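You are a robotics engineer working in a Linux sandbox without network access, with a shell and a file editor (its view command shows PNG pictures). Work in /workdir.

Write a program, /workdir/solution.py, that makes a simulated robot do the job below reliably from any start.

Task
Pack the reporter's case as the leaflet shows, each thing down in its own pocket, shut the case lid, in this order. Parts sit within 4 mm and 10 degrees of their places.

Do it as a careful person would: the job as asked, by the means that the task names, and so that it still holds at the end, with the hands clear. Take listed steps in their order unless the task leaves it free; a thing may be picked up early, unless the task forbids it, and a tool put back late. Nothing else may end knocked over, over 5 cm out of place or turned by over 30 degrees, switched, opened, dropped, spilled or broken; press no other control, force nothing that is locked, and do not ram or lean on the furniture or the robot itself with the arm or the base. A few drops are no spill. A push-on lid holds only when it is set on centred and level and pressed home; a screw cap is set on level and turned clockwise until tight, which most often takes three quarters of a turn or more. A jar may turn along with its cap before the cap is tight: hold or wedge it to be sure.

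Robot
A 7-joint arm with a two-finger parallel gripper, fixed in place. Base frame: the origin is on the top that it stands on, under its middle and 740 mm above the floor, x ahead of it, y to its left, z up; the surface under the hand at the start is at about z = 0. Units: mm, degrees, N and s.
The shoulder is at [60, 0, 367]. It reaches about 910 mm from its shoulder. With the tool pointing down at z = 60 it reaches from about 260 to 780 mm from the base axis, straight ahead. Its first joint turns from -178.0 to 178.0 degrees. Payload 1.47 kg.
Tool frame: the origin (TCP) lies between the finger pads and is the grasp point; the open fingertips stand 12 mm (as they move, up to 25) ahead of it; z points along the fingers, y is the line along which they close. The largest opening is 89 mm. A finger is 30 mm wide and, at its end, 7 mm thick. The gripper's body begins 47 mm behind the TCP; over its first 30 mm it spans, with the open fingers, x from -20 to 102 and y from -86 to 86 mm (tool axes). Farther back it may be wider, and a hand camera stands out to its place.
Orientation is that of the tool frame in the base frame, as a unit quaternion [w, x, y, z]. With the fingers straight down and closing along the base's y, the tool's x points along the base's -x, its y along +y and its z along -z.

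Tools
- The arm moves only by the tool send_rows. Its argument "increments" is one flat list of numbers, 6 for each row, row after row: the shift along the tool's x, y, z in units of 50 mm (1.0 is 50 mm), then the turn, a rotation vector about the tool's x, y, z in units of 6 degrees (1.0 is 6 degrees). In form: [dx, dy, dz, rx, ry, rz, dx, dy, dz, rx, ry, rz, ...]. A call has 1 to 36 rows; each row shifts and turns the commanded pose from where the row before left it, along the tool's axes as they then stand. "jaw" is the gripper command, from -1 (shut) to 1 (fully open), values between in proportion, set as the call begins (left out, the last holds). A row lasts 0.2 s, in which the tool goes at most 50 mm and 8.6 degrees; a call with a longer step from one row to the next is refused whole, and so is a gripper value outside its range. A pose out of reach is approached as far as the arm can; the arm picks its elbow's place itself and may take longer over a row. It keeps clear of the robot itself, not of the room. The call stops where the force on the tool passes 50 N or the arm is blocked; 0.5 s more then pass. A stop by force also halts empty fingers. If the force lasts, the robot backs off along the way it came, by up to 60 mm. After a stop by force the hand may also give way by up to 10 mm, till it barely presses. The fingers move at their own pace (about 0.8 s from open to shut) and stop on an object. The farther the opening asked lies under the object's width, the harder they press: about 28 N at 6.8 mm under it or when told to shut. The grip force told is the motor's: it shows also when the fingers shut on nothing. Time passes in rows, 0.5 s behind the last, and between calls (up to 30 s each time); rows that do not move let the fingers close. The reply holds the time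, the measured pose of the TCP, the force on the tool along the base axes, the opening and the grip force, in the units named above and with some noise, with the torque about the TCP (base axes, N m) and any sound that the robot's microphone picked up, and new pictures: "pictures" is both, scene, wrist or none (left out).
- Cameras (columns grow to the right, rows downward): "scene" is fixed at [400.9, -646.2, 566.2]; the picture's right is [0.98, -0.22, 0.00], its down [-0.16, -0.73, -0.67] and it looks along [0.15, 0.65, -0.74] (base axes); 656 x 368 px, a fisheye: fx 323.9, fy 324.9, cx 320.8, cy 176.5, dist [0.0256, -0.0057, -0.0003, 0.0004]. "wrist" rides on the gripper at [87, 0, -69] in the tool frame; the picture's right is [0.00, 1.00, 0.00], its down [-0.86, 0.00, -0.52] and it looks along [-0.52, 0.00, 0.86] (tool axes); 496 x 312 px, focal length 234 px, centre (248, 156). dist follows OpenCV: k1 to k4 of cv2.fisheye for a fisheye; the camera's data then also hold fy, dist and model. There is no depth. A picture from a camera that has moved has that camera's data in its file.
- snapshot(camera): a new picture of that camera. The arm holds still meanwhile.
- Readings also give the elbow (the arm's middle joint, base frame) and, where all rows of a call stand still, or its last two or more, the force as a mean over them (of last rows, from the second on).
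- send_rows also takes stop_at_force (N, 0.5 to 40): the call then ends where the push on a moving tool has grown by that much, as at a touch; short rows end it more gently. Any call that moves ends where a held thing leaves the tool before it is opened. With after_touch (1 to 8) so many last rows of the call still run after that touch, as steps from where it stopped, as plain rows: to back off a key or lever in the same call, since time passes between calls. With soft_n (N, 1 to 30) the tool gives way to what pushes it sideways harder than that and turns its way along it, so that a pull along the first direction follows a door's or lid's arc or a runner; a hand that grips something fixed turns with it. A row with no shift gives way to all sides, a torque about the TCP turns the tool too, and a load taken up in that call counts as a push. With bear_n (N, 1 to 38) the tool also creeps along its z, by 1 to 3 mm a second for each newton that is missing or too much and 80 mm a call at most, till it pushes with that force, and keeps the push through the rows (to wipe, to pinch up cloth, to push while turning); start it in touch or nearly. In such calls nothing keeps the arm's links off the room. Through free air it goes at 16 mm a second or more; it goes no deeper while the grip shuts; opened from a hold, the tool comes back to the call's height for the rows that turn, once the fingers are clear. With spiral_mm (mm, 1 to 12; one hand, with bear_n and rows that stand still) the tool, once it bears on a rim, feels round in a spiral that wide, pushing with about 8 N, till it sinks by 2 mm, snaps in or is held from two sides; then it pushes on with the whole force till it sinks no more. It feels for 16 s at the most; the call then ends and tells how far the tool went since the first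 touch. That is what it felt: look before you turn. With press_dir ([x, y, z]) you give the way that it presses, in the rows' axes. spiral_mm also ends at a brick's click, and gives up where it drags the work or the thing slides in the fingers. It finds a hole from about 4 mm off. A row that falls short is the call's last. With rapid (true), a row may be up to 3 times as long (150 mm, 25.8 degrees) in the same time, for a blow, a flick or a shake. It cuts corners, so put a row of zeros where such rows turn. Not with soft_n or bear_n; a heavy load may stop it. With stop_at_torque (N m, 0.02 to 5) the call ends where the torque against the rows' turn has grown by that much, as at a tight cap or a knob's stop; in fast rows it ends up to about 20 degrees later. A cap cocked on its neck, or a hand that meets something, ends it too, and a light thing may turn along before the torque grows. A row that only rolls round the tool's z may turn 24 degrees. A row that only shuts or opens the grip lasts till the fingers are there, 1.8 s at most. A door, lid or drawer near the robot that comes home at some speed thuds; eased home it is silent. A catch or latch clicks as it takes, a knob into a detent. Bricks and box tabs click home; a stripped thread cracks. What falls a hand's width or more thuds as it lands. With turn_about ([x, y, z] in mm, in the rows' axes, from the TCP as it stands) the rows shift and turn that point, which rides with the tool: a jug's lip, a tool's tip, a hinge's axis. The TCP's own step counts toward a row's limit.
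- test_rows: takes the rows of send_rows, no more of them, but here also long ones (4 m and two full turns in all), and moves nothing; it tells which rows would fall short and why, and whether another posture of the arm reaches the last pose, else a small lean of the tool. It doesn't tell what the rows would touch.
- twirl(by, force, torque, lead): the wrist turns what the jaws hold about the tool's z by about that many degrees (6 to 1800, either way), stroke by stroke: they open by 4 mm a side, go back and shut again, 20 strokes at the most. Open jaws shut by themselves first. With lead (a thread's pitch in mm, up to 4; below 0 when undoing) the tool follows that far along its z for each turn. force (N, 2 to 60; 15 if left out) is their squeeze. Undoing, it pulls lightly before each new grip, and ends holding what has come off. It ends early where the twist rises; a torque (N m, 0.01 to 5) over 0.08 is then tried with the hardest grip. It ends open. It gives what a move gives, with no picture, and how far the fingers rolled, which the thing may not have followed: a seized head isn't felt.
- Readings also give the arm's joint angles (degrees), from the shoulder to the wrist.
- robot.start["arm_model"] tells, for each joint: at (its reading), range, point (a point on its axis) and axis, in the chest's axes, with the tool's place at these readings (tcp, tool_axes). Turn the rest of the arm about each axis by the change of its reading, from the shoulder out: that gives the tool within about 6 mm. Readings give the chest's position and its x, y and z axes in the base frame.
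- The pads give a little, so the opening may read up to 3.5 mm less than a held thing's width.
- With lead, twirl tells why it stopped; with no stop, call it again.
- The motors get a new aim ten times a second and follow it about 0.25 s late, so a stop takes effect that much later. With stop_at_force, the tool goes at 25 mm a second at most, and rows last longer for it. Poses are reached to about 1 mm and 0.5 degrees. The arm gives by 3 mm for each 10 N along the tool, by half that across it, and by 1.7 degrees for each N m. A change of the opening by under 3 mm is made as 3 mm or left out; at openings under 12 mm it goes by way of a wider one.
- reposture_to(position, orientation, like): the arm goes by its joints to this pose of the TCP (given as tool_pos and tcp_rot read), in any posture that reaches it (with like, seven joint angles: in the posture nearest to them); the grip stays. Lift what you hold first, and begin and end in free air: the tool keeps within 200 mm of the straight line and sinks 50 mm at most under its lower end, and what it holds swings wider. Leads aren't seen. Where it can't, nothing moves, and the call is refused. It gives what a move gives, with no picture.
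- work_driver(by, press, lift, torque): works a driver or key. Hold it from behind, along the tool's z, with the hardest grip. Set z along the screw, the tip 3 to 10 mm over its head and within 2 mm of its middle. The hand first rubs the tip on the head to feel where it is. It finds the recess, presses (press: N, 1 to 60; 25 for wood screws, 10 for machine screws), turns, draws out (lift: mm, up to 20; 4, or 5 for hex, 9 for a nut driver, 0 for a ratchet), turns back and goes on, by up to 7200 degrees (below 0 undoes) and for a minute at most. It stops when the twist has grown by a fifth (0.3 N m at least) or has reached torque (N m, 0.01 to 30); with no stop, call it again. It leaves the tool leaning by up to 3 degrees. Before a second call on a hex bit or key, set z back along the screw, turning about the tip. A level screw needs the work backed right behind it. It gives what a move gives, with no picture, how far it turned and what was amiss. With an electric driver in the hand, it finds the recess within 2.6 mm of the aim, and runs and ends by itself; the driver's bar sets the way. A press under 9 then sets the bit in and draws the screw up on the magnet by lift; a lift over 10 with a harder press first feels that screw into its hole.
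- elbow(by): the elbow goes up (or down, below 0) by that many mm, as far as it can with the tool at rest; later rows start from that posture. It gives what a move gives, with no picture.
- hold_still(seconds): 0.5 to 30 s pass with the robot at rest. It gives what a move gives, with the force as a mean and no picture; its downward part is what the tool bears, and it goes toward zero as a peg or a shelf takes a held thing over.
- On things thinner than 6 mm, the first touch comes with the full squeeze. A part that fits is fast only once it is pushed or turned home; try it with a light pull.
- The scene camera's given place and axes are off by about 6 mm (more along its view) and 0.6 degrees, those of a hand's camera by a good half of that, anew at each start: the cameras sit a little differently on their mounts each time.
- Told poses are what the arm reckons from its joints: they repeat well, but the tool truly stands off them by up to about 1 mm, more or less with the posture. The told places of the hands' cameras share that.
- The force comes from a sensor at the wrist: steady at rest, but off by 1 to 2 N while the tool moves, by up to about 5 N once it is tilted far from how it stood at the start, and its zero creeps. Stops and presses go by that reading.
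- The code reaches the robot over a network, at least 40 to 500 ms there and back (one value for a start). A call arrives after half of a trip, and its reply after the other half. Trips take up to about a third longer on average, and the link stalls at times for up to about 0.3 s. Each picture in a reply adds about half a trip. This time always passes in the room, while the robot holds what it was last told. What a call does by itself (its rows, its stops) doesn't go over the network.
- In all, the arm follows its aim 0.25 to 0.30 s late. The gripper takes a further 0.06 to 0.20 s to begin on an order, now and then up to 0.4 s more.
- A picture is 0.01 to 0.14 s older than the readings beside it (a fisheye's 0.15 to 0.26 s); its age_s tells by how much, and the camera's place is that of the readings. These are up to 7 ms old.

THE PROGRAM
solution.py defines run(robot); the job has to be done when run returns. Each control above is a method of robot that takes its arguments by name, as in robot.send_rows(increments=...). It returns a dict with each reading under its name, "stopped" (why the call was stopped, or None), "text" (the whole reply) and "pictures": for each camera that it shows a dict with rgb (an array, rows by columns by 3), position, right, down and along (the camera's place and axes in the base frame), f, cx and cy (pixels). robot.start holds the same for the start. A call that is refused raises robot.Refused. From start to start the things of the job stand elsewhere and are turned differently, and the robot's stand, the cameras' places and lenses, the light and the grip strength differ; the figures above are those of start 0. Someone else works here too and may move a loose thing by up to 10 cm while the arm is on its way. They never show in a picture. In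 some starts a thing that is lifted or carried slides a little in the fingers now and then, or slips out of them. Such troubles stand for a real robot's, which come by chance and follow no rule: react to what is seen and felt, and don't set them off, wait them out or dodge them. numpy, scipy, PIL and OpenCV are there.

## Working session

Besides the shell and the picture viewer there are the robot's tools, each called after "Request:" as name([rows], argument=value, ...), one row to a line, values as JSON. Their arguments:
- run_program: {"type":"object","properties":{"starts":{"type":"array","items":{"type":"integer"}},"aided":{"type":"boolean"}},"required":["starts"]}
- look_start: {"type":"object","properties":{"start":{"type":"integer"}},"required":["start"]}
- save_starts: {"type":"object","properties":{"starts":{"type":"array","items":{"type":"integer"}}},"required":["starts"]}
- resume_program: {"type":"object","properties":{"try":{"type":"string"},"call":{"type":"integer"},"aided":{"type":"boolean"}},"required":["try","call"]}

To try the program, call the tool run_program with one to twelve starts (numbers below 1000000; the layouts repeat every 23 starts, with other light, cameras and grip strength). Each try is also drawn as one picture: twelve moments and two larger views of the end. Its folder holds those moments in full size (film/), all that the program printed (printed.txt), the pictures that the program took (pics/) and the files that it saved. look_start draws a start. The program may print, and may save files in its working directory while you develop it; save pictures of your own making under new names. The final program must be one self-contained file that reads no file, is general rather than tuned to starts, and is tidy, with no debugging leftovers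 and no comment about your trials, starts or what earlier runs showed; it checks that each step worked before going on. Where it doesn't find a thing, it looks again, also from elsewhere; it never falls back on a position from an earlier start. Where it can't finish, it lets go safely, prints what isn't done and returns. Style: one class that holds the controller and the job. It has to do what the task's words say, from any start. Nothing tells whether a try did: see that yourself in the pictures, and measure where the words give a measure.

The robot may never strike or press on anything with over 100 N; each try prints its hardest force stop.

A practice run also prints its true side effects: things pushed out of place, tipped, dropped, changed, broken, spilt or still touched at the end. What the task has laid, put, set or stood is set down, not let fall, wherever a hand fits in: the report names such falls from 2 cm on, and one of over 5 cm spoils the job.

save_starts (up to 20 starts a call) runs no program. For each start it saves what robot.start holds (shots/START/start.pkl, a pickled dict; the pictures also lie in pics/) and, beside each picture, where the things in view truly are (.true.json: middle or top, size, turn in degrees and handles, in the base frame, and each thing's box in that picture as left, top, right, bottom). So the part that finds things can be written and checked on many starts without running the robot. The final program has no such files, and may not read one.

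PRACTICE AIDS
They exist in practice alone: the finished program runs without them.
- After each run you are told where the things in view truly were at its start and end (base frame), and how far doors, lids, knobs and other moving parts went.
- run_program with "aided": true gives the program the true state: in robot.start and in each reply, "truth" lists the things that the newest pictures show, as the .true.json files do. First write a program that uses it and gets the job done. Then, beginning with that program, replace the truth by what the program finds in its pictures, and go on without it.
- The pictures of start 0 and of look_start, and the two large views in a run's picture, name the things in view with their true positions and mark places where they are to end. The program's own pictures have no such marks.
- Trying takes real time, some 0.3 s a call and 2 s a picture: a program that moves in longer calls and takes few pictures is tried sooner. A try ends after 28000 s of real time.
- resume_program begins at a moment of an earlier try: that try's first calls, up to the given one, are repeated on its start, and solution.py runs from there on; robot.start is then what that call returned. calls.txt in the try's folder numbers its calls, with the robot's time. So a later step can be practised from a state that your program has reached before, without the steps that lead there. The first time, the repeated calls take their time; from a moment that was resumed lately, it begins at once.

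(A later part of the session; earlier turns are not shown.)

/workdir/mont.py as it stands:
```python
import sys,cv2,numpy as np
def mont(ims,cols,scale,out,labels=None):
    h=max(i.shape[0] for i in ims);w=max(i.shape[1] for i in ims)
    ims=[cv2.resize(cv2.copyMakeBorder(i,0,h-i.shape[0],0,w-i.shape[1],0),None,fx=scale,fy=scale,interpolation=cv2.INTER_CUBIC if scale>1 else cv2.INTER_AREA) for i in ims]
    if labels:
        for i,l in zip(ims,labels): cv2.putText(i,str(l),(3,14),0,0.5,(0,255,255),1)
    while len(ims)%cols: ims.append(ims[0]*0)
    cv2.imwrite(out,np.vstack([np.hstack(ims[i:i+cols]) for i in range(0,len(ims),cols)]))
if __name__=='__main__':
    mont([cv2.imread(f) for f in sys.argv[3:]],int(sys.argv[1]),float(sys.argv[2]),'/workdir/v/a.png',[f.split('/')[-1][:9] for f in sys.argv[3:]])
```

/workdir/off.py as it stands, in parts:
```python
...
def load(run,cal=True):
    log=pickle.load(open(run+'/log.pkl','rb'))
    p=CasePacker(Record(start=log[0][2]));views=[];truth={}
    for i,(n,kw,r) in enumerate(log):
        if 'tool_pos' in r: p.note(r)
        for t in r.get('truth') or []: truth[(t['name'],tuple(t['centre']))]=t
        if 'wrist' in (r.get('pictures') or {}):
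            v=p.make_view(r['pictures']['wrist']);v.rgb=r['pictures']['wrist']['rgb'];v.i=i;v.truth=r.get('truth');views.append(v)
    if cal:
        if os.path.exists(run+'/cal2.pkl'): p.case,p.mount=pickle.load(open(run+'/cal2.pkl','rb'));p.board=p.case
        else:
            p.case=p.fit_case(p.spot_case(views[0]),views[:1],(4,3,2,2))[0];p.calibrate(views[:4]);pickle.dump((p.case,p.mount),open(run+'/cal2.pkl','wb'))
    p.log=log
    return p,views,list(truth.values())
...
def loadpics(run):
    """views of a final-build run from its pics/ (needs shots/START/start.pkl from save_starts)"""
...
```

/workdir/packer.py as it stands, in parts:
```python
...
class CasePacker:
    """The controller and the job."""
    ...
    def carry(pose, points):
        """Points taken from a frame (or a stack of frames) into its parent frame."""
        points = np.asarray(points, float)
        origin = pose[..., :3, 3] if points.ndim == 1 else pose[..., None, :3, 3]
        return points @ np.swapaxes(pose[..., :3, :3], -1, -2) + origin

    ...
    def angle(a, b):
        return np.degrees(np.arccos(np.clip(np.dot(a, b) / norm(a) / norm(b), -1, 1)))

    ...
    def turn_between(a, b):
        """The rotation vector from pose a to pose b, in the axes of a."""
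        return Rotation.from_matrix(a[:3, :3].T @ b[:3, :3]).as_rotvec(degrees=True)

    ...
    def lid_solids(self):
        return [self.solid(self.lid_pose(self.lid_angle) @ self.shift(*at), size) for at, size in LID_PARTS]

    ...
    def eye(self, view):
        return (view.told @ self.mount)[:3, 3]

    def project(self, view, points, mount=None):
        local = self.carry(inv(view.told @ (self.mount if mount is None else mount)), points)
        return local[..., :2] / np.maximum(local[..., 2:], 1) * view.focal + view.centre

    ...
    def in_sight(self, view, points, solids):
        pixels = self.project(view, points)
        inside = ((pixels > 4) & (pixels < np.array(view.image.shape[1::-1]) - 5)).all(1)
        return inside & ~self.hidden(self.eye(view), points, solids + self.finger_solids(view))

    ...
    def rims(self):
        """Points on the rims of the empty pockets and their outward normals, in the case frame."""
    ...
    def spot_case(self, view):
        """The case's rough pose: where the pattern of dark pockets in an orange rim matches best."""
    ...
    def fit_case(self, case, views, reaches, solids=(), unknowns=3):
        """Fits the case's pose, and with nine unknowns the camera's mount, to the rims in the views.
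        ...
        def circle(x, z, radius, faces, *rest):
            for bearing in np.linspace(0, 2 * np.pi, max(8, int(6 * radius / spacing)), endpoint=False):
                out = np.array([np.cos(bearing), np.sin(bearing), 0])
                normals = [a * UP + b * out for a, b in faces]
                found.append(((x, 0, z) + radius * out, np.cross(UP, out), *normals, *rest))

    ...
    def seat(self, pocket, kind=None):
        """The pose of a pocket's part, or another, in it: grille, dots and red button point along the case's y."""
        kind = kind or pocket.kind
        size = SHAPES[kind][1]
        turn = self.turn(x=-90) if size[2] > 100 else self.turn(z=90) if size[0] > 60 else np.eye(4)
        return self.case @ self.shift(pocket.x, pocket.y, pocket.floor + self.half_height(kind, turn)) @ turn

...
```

View /workdir/v/a.png

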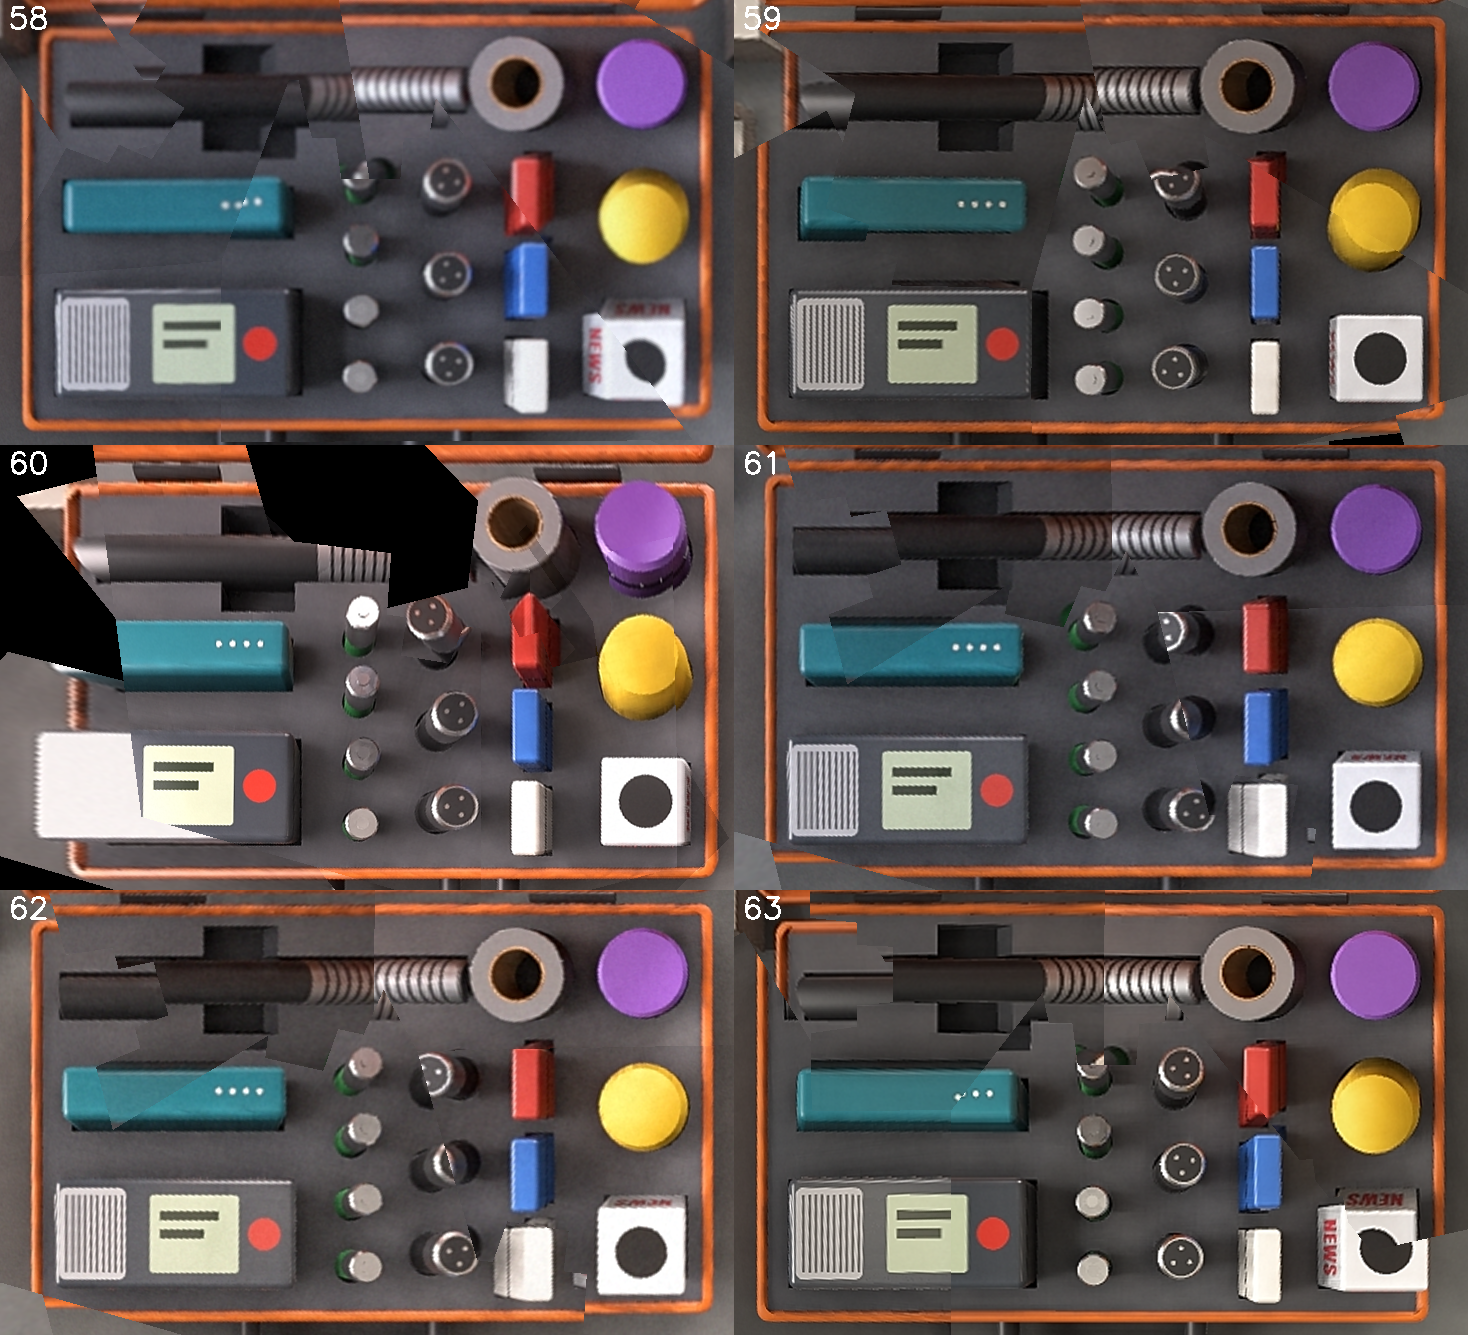

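View /workdir/v/b.png

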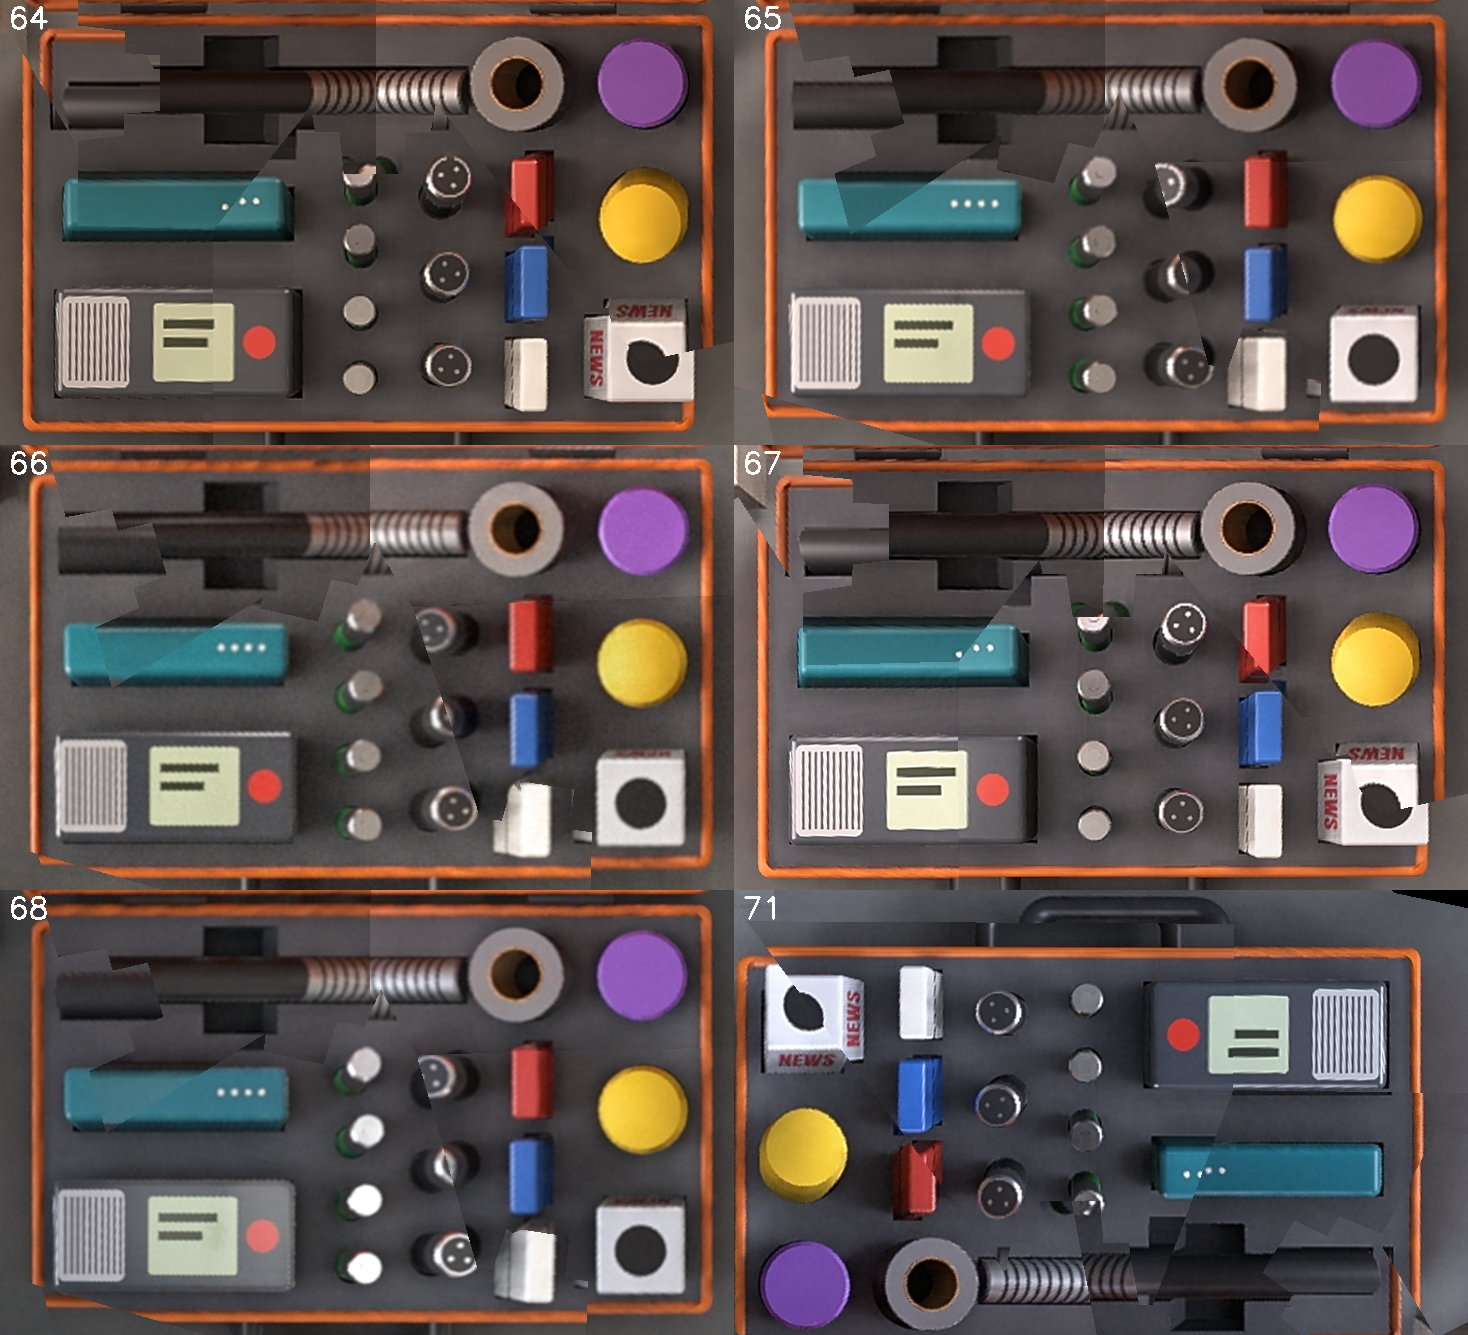

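```bash
cd /workdir && head -24 runs/035_start71/calls.txt | tr '\n' ';'; echo; cat > t_x.py <<'EOF'
from off import *
import json
for s in (71,58):
    p,V=loadpics('runs/035_start%d'%s);p.mount=np.eye(4);p.case=None
    for v in V[:6]:
        c0=p.spot_case(v);c,_,sh,n=p.fit_case(c0,[v],(4,3,2,2))
        print(s,v.i,p.eye(v).round(),c[:2,3].round(),round(p.turn_between(np.eye(4),c)[2]),round(sh,2),n)
    if s==71: A=[v.rgb[:,:,::-1] for v in V[:6]]
p,V=loadpics('runs/035_start60')
print([v.i for v in V[-22:]])
pk=[q for q in p.pockets if q.kind=='pod'][0];C=[]
for v in V[-19:]:
    c=p.seat(pk)[:3,3]
    if p.in_sight(v,c[None],p.lid_solids())[0]:
        u=p.project(v,c[None])[0];C.append(cv2.resize(cv2.getRectSubPix(v.rgb[:,:,::-1].copy(),(62,62),tuple(map(float,u))),None,fx=4,fy=4,interpolation=cv2.INTER_CUBIC))
        cv2.putText(C[-1],str(v.i),(3,18),0,.6,(255,255,255),1)
mont(A,3,1,'v/a.png');mont(C,6,1,'v/b.png')
EOF
OMP_NUM_THREADS=1 python t_x.py
```

```text
1 1.6 s send_rows;2 6.1 s reposture_to;3 6.9 s send_rows;4 9.8 s reposture_to;5 10.6 s send_rows;6 14.4 s reposture_to;7 15.2 s send_rows;8 17.4 s reposture_to;9 18.1 s send_rows;10 20.3 s reposture_to;11 21.1 s send_rows;12 28.1 s reposture_to;13 28.9 s send_rows;14 31.0 s reposture_to;15 32.6 s send_rows;16 34.0 s send_rows;17 36.4 s reposture_to;18 37.2 s send_rows;19 39.4 s reposture_to;20 40.4 s send_rows;21 42.2 s reposture_to;22 43.0 s send_rows;23 45.6 s reposture_to;24 46.4 s send_rows;
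71 0 [332. 102. 518.] [345. 411.] -90 0.36 113
71 4 [598.   0. 496.] [574. 249.] 0 0.17 73
71 6 [441. 380. 495.] [331. 384.] 90 0.92 407
71 9 [178. 442. 220.] [337. 383.] 90 1.0 270
71 11 [332. 511. 300.] [334. 383.] 90 0.96 420
71 14 [486. 441. 220.] [333. 385.] 90 0.96 186
58 0 [256. 376. 484.] [329. 385.] 90 0.7 262
58 3 [175. 442. 220.] [331. 387.] 90 0.83 230
58 6 [329. 512. 300.] [335. 390.] 90 0.69 302
58 9 [483. 442. 220.] [340. 385.] 90 0.83 170
58 12 [671. 120. 330.] [593. 286.] -180 0.21 44
58 14 [522. 268. 330.] [543. 152.] 174 0.19 72
[294, 301, 307, 310, 318, 324, 327, 336, 342, 345, 347, 349, 351, 354, 357, 359, 362, 364, 367, 369, 371, 373]
```

View /workdir/v/a.png

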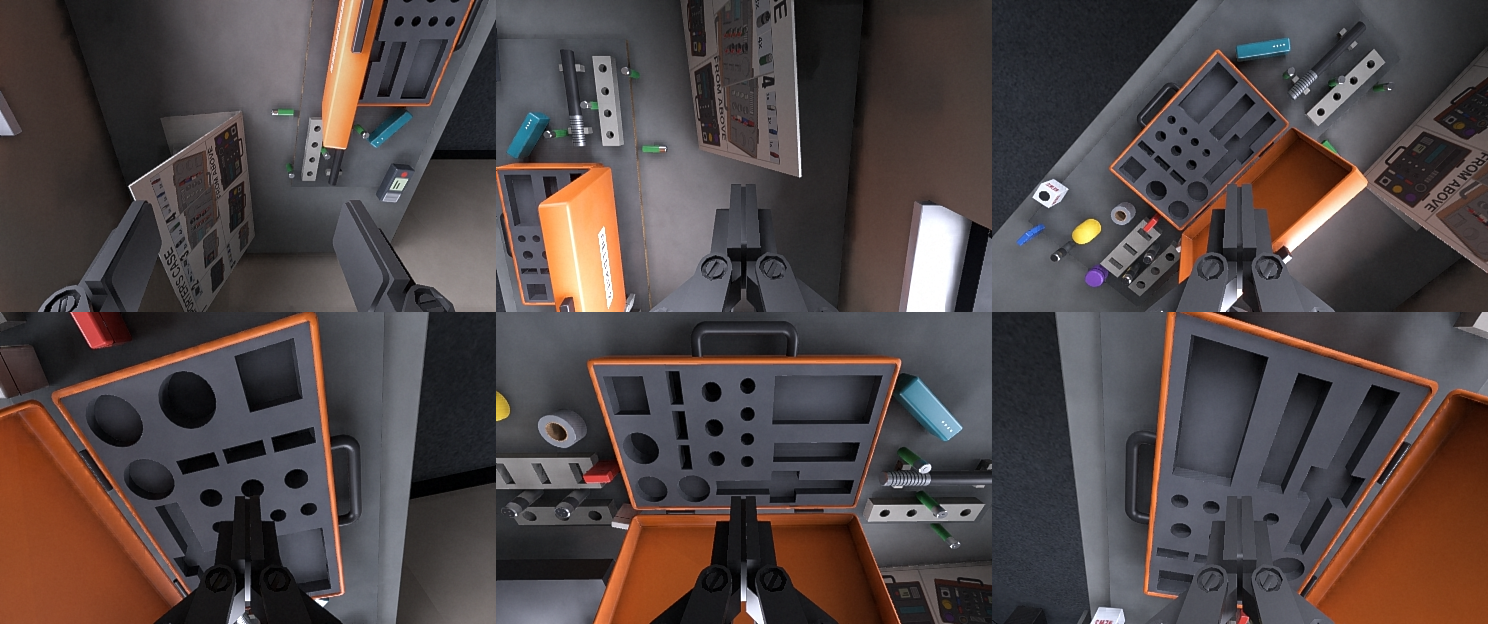

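View /workdir/v/b.png

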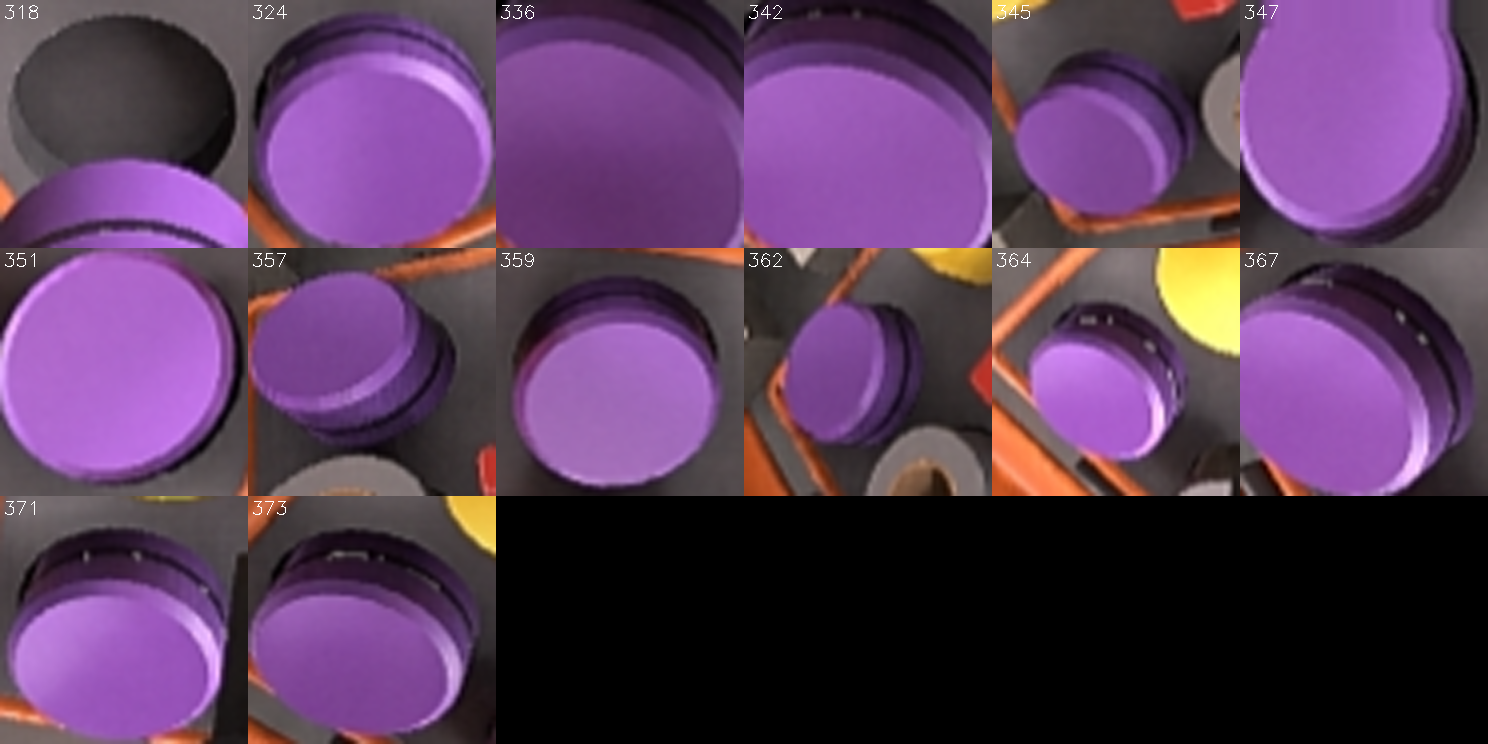

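```bash
cd /workdir && ls shots | tr '\n' ' '; cat > t_x.py <<'EOF'
from off import *
from multiprocessing import Pool
cv2.setNumThreads(1)
def one(s):
    import json
    st=pickle.load(open('shots/%d/start.pkl'%s,'rb'));p=CasePacker(Record(start=st));v=p.first_view
    c,_,sh,n=p.fit_case(p.spot_case(v),[v],(4,3,2,2))
    c9,m,sh9,n9=p.fit_case(p.spot_case(v),[v],(7,6,5,4,3,2),unknowns=9)
    T=[t for f in ('scene','wrist') for t in (lambda j:j if isinstance(j,list) else j.get('things',j.get('truth')))(json.load(open('shots/%d/pics/000_%s.true.json'%(s,f)))) if 'board' in t['name']]
    d=norm(c[:2,3]-np.array(T[0].get('centre',T[0].get('middle')))[:2]) if T else -1
    return s%23,s,round(d),round(sh,2),n,round(sh9,2),n9
if __name__=='__main__':
    with Pool(2) as P: R=sorted(P.map(one,[int(x) for x in os.listdir('shots')]))
    for r in R: print('L%d s%d d%d %.2f/%d  %.2f/%d'%r,end=' | ')
EOF
OMP_NUM_THREADS=1 python t_x.py
```

```text
0 1 10 11 12 13 14 15 16 17 18 19 2 20 21 22 23 24 25 3 4 46 47 48 49 5 50 51 52 53 54 55 56 57 58 59 6 60 61 62 63 64 65 66 67 68 7 71 8 9 L0 s0 d-1 0.67/296  0.83/367 | L0 s23 d-1 0.90/398  0.91/399 | L0 s46 d-1 0.47/180  0.55/206 | L1 s1 d-1 0.98/406  0.99/409 | L1 s24 d-1 0.99/360  0.99/360 | L1 s47 d-1 0.83/353  0.98/415 | L2 s2 d-1 0.78/274  0.78/289 | L2 s25 d-1 0.99/436  0.99/436 | L2 s48 d-1 0.83/181  0.98/221 | L2 s71 d-1 0.36/113  0.41/129 | L3 s3 d-1 0.89/391  0.99/435 | L3 s49 d-1 0.88/343  0.91/356 | L4 s4 d-1 0.99/436  0.99/436 | L4 s50 d-1 0.97/411  0.99/419 | L5 s5 d-1 0.92/404  0.99/436 | L5 s51 d-1 0.96/324  0.96/324 | L6 s6 d-1 0.90/398  0.97/426 | L6 s52 d-1 0.98/429  0.99/435 | L7 s7 d-1 0.98/433  0.98/431 | L7 s53 d-1 0.92/403  0.92/405 | L8 s8 d-1 0.93/408  0.99/434 | L8 s54 d-1 0.26/101  0.27/104 | L9 s9 d-1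 0.73/313  0.82/354 | L9 s55 d-1 0.91/379  0.99/411 | L10 s10 d-1 0.99/417  0.99/418 | L10 s56 d-1 0.96/423  0.97/428 | L11 s11 d-1 0.69/282  0.87/353 | L11 s57 d-1 0.84/347  0.85/355 | L12 s12 d-1 0.99/436  0.99/436 | L12 s58 d-1 0.70/262  0.66/247 | L13 s13 d-1 0.68/298  0.99/435 | L13 s59 d-1 0.99/436  0.99/436 | L14 s14 d-1 0.99/434  0.99/434 | L14 s60 d-1 1.00/379  1.00/379 | L15 s15 d-1 0.98/351  1.00/355 | L15 s61 d-1 0.99/420  0.99/421 | L16 s16 d-1 0.92/388  0.92/391 | L16 s62 d-1 0.83/288  0.83/293 | L17 s17 d-1 0.92/407  0.93/410 | L17 s63 d-1 0.99/430  0.99/426 | L18 s18 d-1 0.77/338  0.88/388 | L18 s64 d-1 0.99/387  0.99/388 | L19 s19 d-1 0.99/436  0.99/436 | L19 s65 d-1 0.87/363  0.91/380 | L20 s20 d-1 0.98/430  0.98/430 | L20 s66 d-1 0.73/320  0.83/364 | L21 s21 d-1 0.85/323  0.99/380 | L21 s67 d-1 0.99/436  0.99/436 | L22 s22 d-1 0.94/415  0.99/436 | L22 s68 d-1 0.91/400  0.90/398 | 
```

```bash
cd /workdir && cat src/30_move.py; grep -n "def contrasts" -A22 src/60_parts.py
```

```text
    # ------------------------------------------------------------------ moving

    def note(self, reply):
        """Keeps the readings of a reply."""
        w, x, y, z = reply["tcp_rot"]
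        self.tool = self.shift(*reply["tool_pos"])
        self.tool[:3, :3] = Rotation.from_quat([x, y, z, w]).as_matrix()
        self.joints = np.array(reply["joint angles"], float)
        self.opening, self.squeeze = reply["grip_width"], reply["grip_force"]
        self.wrench = np.array([*reply["contact_force"], *reply["torque"]], float)
        return reply

    def count_setback(self, kind):
        self.setbacks[kind] += 1
        if self.setbacks[kind] > MOST_SETBACKS[kind]:
            raise RuntimeError(f"too many {kind}")

    def follow(self, poses, **options):
        """Sends one row for each pose. The rows count from the last commanded pose, self.aim."""
        reply = None
        for first in range(0, len(poses), 36):
            rows = []
            for pose in poses[first:first + 36]:
                rows += list((inv(self.aim) @ pose)[:3, 3] / 50) + list(self.turn_between(self.aim, pose) / 6)
                self.aim = pose
            reply = self.note(self.robot.send_rows(increments=[float(value) for value in rows], **options))
            if reply["stopped"] or norm(self.aim[:3, 3] - self.tool[:3, 3]) > 15:
                self.aim = self.tool.copy()
                break
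        return reply

    def line(self, start, goal, step):
        """Poses along the straight way from start to goal, one for each row."""
        way, turn = goal[:3, 3] - start[:3, 3], self.turn_between(start, goal)
        count = int(np.ceil(max(norm(way) / step, norm(turn) / 6, 1)))
        shares = np.arange(1, count + 1) / count
        return [self.shift(*way * share) @ start @ self.turn(*turn * share) for share in shares]

    def glide(self, goal, step=20.0, **options):
        return self.follow(self.line(self.aim, goal, step), **options)

    def pause(self, rows=1, **options):
        return self.follow([self.aim] * rows, **options)

    def set_jaws(self, opening):
        return self.pause(jaw=float(np.clip(2 * opening / FULL_OPENING - 1, -1, 1)))

    def touch(self, goal, force=5.0, step=5.0):
        """Goes gently towards the goal. Returns how far short of it a touch has stopped the tool."""
        way = goal[:3, 3] - self.aim[:3, 3]
        way /= norm(way) + 1e-9
        if not self.glide(goal, step, stop_at_force=force)["stopped"]:
            return 0.0
        short = way @ (goal[:3, 3] - self.tool[:3, 3])
        self.aim = self.shift(*-short * way) @ goal
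        return short

    def rise(self):
        """Lifts the hand straight up till it, or what it holds, is above all parts."""
        lift = CARRY_HEIGHT - self.carry(self.tool, self.load_balls()[:, :3])[:, 2].min()
        if lift > 3:
            eased = self.shift(0, 0, min(12, lift)) @ self.aim
            self.follow(self.line(self.aim, eased, 6) + self.line(eased, self.shift(0, 0, lift) @ self.aim, 20))

    def load_balls(self):
        """The hand with what it holds."""
        balls = self.hand_balls(self.opening)
        return np.vstack([balls, self.part_balls(self.held.kind, self.held.grip)]) if self.held else balls

    def swing_room(self, start, end, balls, solids):
        """How close the arm comes to things while its joints go evenly from start to end."""
        reach = norm(self.links(start)[0][:3, 3] - self.links(end)[0][:3, 3])
        count = 3 + int(max(reach / 12, np.abs(end - start).max() / 6))
        tools, forearms = map(np.array, zip(*map(self.links, np.linspace(start, end, count))))
        return np.minimum(self.hand_room(tools, balls, solids), self.arm_room(forearms, solids))

    def route(self, goal):
        """Stations (pose, joints) of the shortest way to the goal that keeps clear of everything."""
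        balls, solids = self.load_balls(), self.scenery() + self.ground()

        def raised(pose, height, ahead):
            back = max(0.0, ahead - self.carry(inv(self.case), pose[:3, 3])[0])
            return self.shift(*(UP * max(0.0, height - pose[2, 3]) + back * self.case[:3, 0])) @ pose

        ways = [[goal]]
        for height, ahead in product((130, 180, 250, 330), (-999, 40)):
            leave, arrive = raised(self.tool, height, ahead), raised(goal, height, ahead)
            ways += [[leave, goal], [arrive, goal], [leave, arrive, goal]]
        best, best_room = None, -np.inf
        for way in ways:
            arm = self.postures(np.array(way))
            if not arm.usable.all():
                continue
            joints = [self.joints, *arm.joints]
            room = np.concatenate([self.swing_room(a, b, balls, solids) for a, b in zip(joints, joints[1:])])
            order = np.arange(len(room))
            wanted = np.minimum(20, np.minimum(room[0] - 2 + 2 * order, room[-1] - 2 + 2 * order[::-1]))
            if (room - wanted).min() > best_room:
                best, best_room = list(zip(way, arm.joints)), (room - wanted).min()
            if best_room >= 0:
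                break
        return best if best_room > -12 else None

    def travel(self, goal):
        """Goes through free air to a pose, with the elbow up. Tells whether it got there."""
        stations = self.route(goal)
        for _ in range(7):
            if not stations or not self.swing(*stations[0]):
                break
            if len(stations) == 1:
                return True
            as_planned = np.abs(self.joints - stations[0][1]).max() < 20
            stations = stations[1:] if as_planned else self.route(goal)
        return False

    def swing(self, pose, joints, splits=3):
        """Goes to a pose by the joints. Where that is refused, it goes by halves, and at last by rows."""
        x, y, z, w = Rotation.from_matrix(pose[:3, :3]).as_quat().tolist()
        try:
            reply = self.note(self.robot.reposture_to(position=pose[:3, 3].tolist(), orientation=[w, x, y, z],
                                                      like=joints.tolist()))
        except self.robot.Refused:
            self.say('REFUSED', splits, self.joints, joints)  # DEV
            middle = (self.joints + joints) / 2
            if splits:
                return self.swing(self.links(middle)[0], middle, splits - 1) and self.swing(pose, joints, splits - 1)
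            reply = self.glide(pose, stop_at_force=10)
        arrived = not reply["stopped"] and norm(self.tool[:3, 3] - pose[:3, 3]) < 5
        self.aim = pose.copy() if arrived else self.tool.copy()
        if reply["stopped"] and not (self.held and not self.holding()):
            self.count_setback("collisions")
        return arrived

122:    def contrasts(self, marks, poses, view):
123-        """For each mark and pose: how much lighter its light points look, and how well its face shows."""
124-        eyes, light = self.eyes(poses, view), np.log(view.image.mean(2))
125-        for face, *points in marks:
126-            dark, bright = (light[self.pixel_index(view, self.carry(poses, some))] for some in points)
127-            yield bright - dark, self.ramp(eyes @ face / norm(eyes, axis=1), 0.3, 0.8)
128-
129-    def colour_match(self, kind, poses, view, solids=()):
130-        """How well the view's colours agree with the part at each pose, where no solid hides it, from 0 to 1."""
131-        poses, tones = self.fronted(kind, poses, view), 1.0
132-        eyes = self.eyes(poses, view)
133-        for name, points in TONES[kind]:
134-            on_top = all(z == SHAPES[kind][1][2] / 2 for _, _, z in points)
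135-            averted = on_top * self.ramp(eyes[:, 2] / norm(eyes, axis=1), 0.35, 0.1)
136-            points = self.carry(poses, points)
137-            covered = self.hidden(self.eye(view), points.reshape(-1, 3), solids, 0).reshape(len(poses), -1)
138-            lit = np.exp(points[..., 2] / 2) if name == "white" else 1
139-            tone = np.average(self.tone(name, view)[self.pixel_index(view, points)], 1, lit * (1.02 - covered))
140-            tones *= averted + (1 - averted) * tone
141-        agreed, weight = 0.07 if kind in CONTRASTS else 0.1, 0.1
142-        for lighter, shown in self.contrasts(CONTRASTS.get(kind, []), poses, view):
143-            agreed, weight = agreed + shown * np.clip(lighter / 0.25, -1, 1).mean(1), weight + shown
144-        return tones * np.maximum(agreed / weight, 0)
```

Request:
save_starts(starts=[1000,1001,1002,1003,1004,1005,1006,1007,1008,1009,1010,1011,1012,1013,1014,1015,1016,1017,1018,1019])

```text
start 1000: the simulator could not run this start; take another
shots/1001: start.pkl, pics/000_scene.true.json, pics/000_wrist.true.json
shots/1002: start.pkl, pics/000_scene.true.json, pics/000_wrist.true.json
shots/1003: start.pkl, pics/000_scene.true.json, pics/000_wrist.true.json
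shots/1004: start.pkl, pics/000_scene.true.json, pics/000_wrist.true.json
shots/1005: start.pkl, pics/000_scene.true.json, pics/000_wrist.true.json
shots/1006: start.pkl, pics/000_scene.true.json, pics/000_wrist.true.json
shots/1007: start.pkl, pics/000_scene.true.json, pics/000_wrist.true.json
shots/1008: start.pkl, pics/000_scene.true.json, pics/000_wrist.true.json
shots/1009: start.pkl, pics/000_scene.true.json, pics/000_wrist.true.json
shots/1010: start.pkl, pics/000_scene.true.json, pics/000_wrist.true.json
shots/1011: start.pkl, pics/000_scene.true.json, pics/000_wrist.true.json
shots/1012: start.pkl, pics/000_scene.true.json, pics/000_wrist.true.json
shots/1013: start.pkl, pics/000_scene.true.json, pics/000_wrist.true.json
shots/1014: start.pkl, pics/000_scene.true.json, pics/000_wrist.true.json
shots/1015: start.pkl, pics/000_scene.true.json, pics/000_wrist.true.json
shots/1016: start.pkl, pics/000_scene.true.json, pics/000_wrist.true.json
shots/1017: start.pkl, pics/000_scene.true.json, pics/000_wrist.true.json
shots/1018: start.pkl, pics/000_scene.true.json, pics/000_wrist.true.json
shots/1019: start.pkl, pics/000_scene.true.json, pics/000_wrist.true.json
```

Request:
save_starts(starts=[1020,1021,1022,1023,1024,1025,1026,1027,1028,1029,1030,1031,1032,1033,1034,1035,1036,1037,1038,1039])

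```text
shots/1020: start.pkl, pics/000_scene.true.json, pics/000_wrist.true.json
shots/1021: start.pkl, pics/000_scene.true.json, pics/000_wrist.true.json
shots/1022: start.pkl, pics/000_scene.true.json, pics/000_wrist.true.json
shots/1023: start.pkl, pics/000_scene.true.json, pics/000_wrist.true.json
shots/1024: start.pkl, pics/000_scene.true.json, pics/000_wrist.true.json
shots/1025: start.pkl, pics/000_scene.true.json, pics/000_wrist.true.json
shots/1026: start.pkl, pics/000_scene.true.json, pics/000_wrist.true.json
shots/1027: start.pkl, pics/000_scene.true.json, pics/000_wrist.true.json
shots/1028: start.pkl, pics/000_scene.true.json, pics/000_wrist.true.json
shots/1029: start.pkl, pics/000_scene.true.json, pics/000_wrist.true.json
shots/1030: start.pkl, pics/000_scene.true.json, pics/000_wrist.true.json
start 1031: the simulator could not run this start; take another
shots/1032: start.pkl, pics/000_scene.true.json, pics/000_wrist.true.json
shots/1033: start.pkl, pics/000_scene.true.json, pics/000_wrist.true.json
shots/1034: start.pkl, pics/000_scene.true.json, pics/000_wrist.true.json
shots/1035: start.pkl, pics/000_scene.true.json, pics/000_wrist.true.json
shots/1036: start.pkl, pics/000_scene.true.json, pics/000_wrist.true.json
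shots/1037: start.pkl, pics/000_scene.true.json, pics/000_wrist.true.json
shots/1038: start.pkl, pics/000_scene.true.json, pics/000_wrist.true.json
shots/1039: start.pkl, pics/000_scene.true.json, pics/000_wrist.true.json
```

```bash
cd /workdir && cat > t_x.py <<'EOF'
from off import *
from multiprocessing import Pool
cv2.setNumThreads(1)
def one(s):
    st=pickle.load(open('shots/%d/start.pkl'%s,'rb'));p=CasePacker(Record(start=st));v=p.first_view;v.rgb=st['pictures']['wrist']['rgb']
    c0=p.spot_case(v)
    c,_,sh,n=p.fit_case(c0,[v],(4,3,2,2))
    c9,m,sh9,n9=p.fit_case(c0,[v],(7,6,5,4,3,2),unknowns=9)
    im=v.rgb[:,:,::-1].copy()
    for u in p.project(v,p.carry(c,p.rims()[0])): cv2.circle(im,tuple(int(round(a)) for a in u),0,(0,255,255))
    cv2.putText(im,str(s),(3,18),0,.6,(255,255,255),1)
    return s%23,s,c,round(sh,2),n,round(sh9,2),n9,im
if __name__=='__main__':
    with Pool(2) as P: R=sorted(P.map(one,[int(x) for x in os.listdir('shots')]),key=lambda r:r[3])
    pickle.dump(R,open('v/first.pkl','wb'))
    ref={r[0]:r[2] for r in R}
    for r in R[:14]: print('L%d s%d d%d yaw%d %.2f/%d  %.2f/%d'%(r[0],r[1],norm((r[2]-ref[r[0]])[:3,3]),CasePacker.angle(r[2][:3,0],ref[r[0]][:3,0]),*r[3:7]))
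    print(len(R),max(norm((r[2]-ref[r[0]])[:3,3]) for r in R[14:]))
    mont([r[7] for r in R[:9]],3,1,'v/a.png')
EOF
OMP_NUM_THREADS=1 python t_x.py
```

```text
L2 s1037 d704 yaw126 0.05/17  0.07/22
L2 s1014 d93 yaw91 0.19/59  0.25/76
L8 s54 d69 yaw90 0.26/101  0.27/104
L21 s1010 d38 yaw88 0.33/124  0.36/131
L2 s71 d29 yaw179 0.36/113  0.41/129
L0 s46 d15 yaw0 0.47/180  0.55/206
L0 s0 d9 yaw0 0.67/296  0.83/367
L13 s13 d11 yaw0 0.68/298  0.99/435
L11 s11 d5 yaw0 0.69/282  0.87/353
L22 s1034 d9 yaw0 0.70/307  0.71/313
L1 s1013 d9 yaw0 0.70/182  0.72/188
L12 s58 d7 yaw0 0.70/262  0.66/247
L3 s1038 d3 yaw0 0.72/316  0.70/310
L9 s9 d16 yaw0 0.73/313  0.82/354
88 13.957999137135415
```

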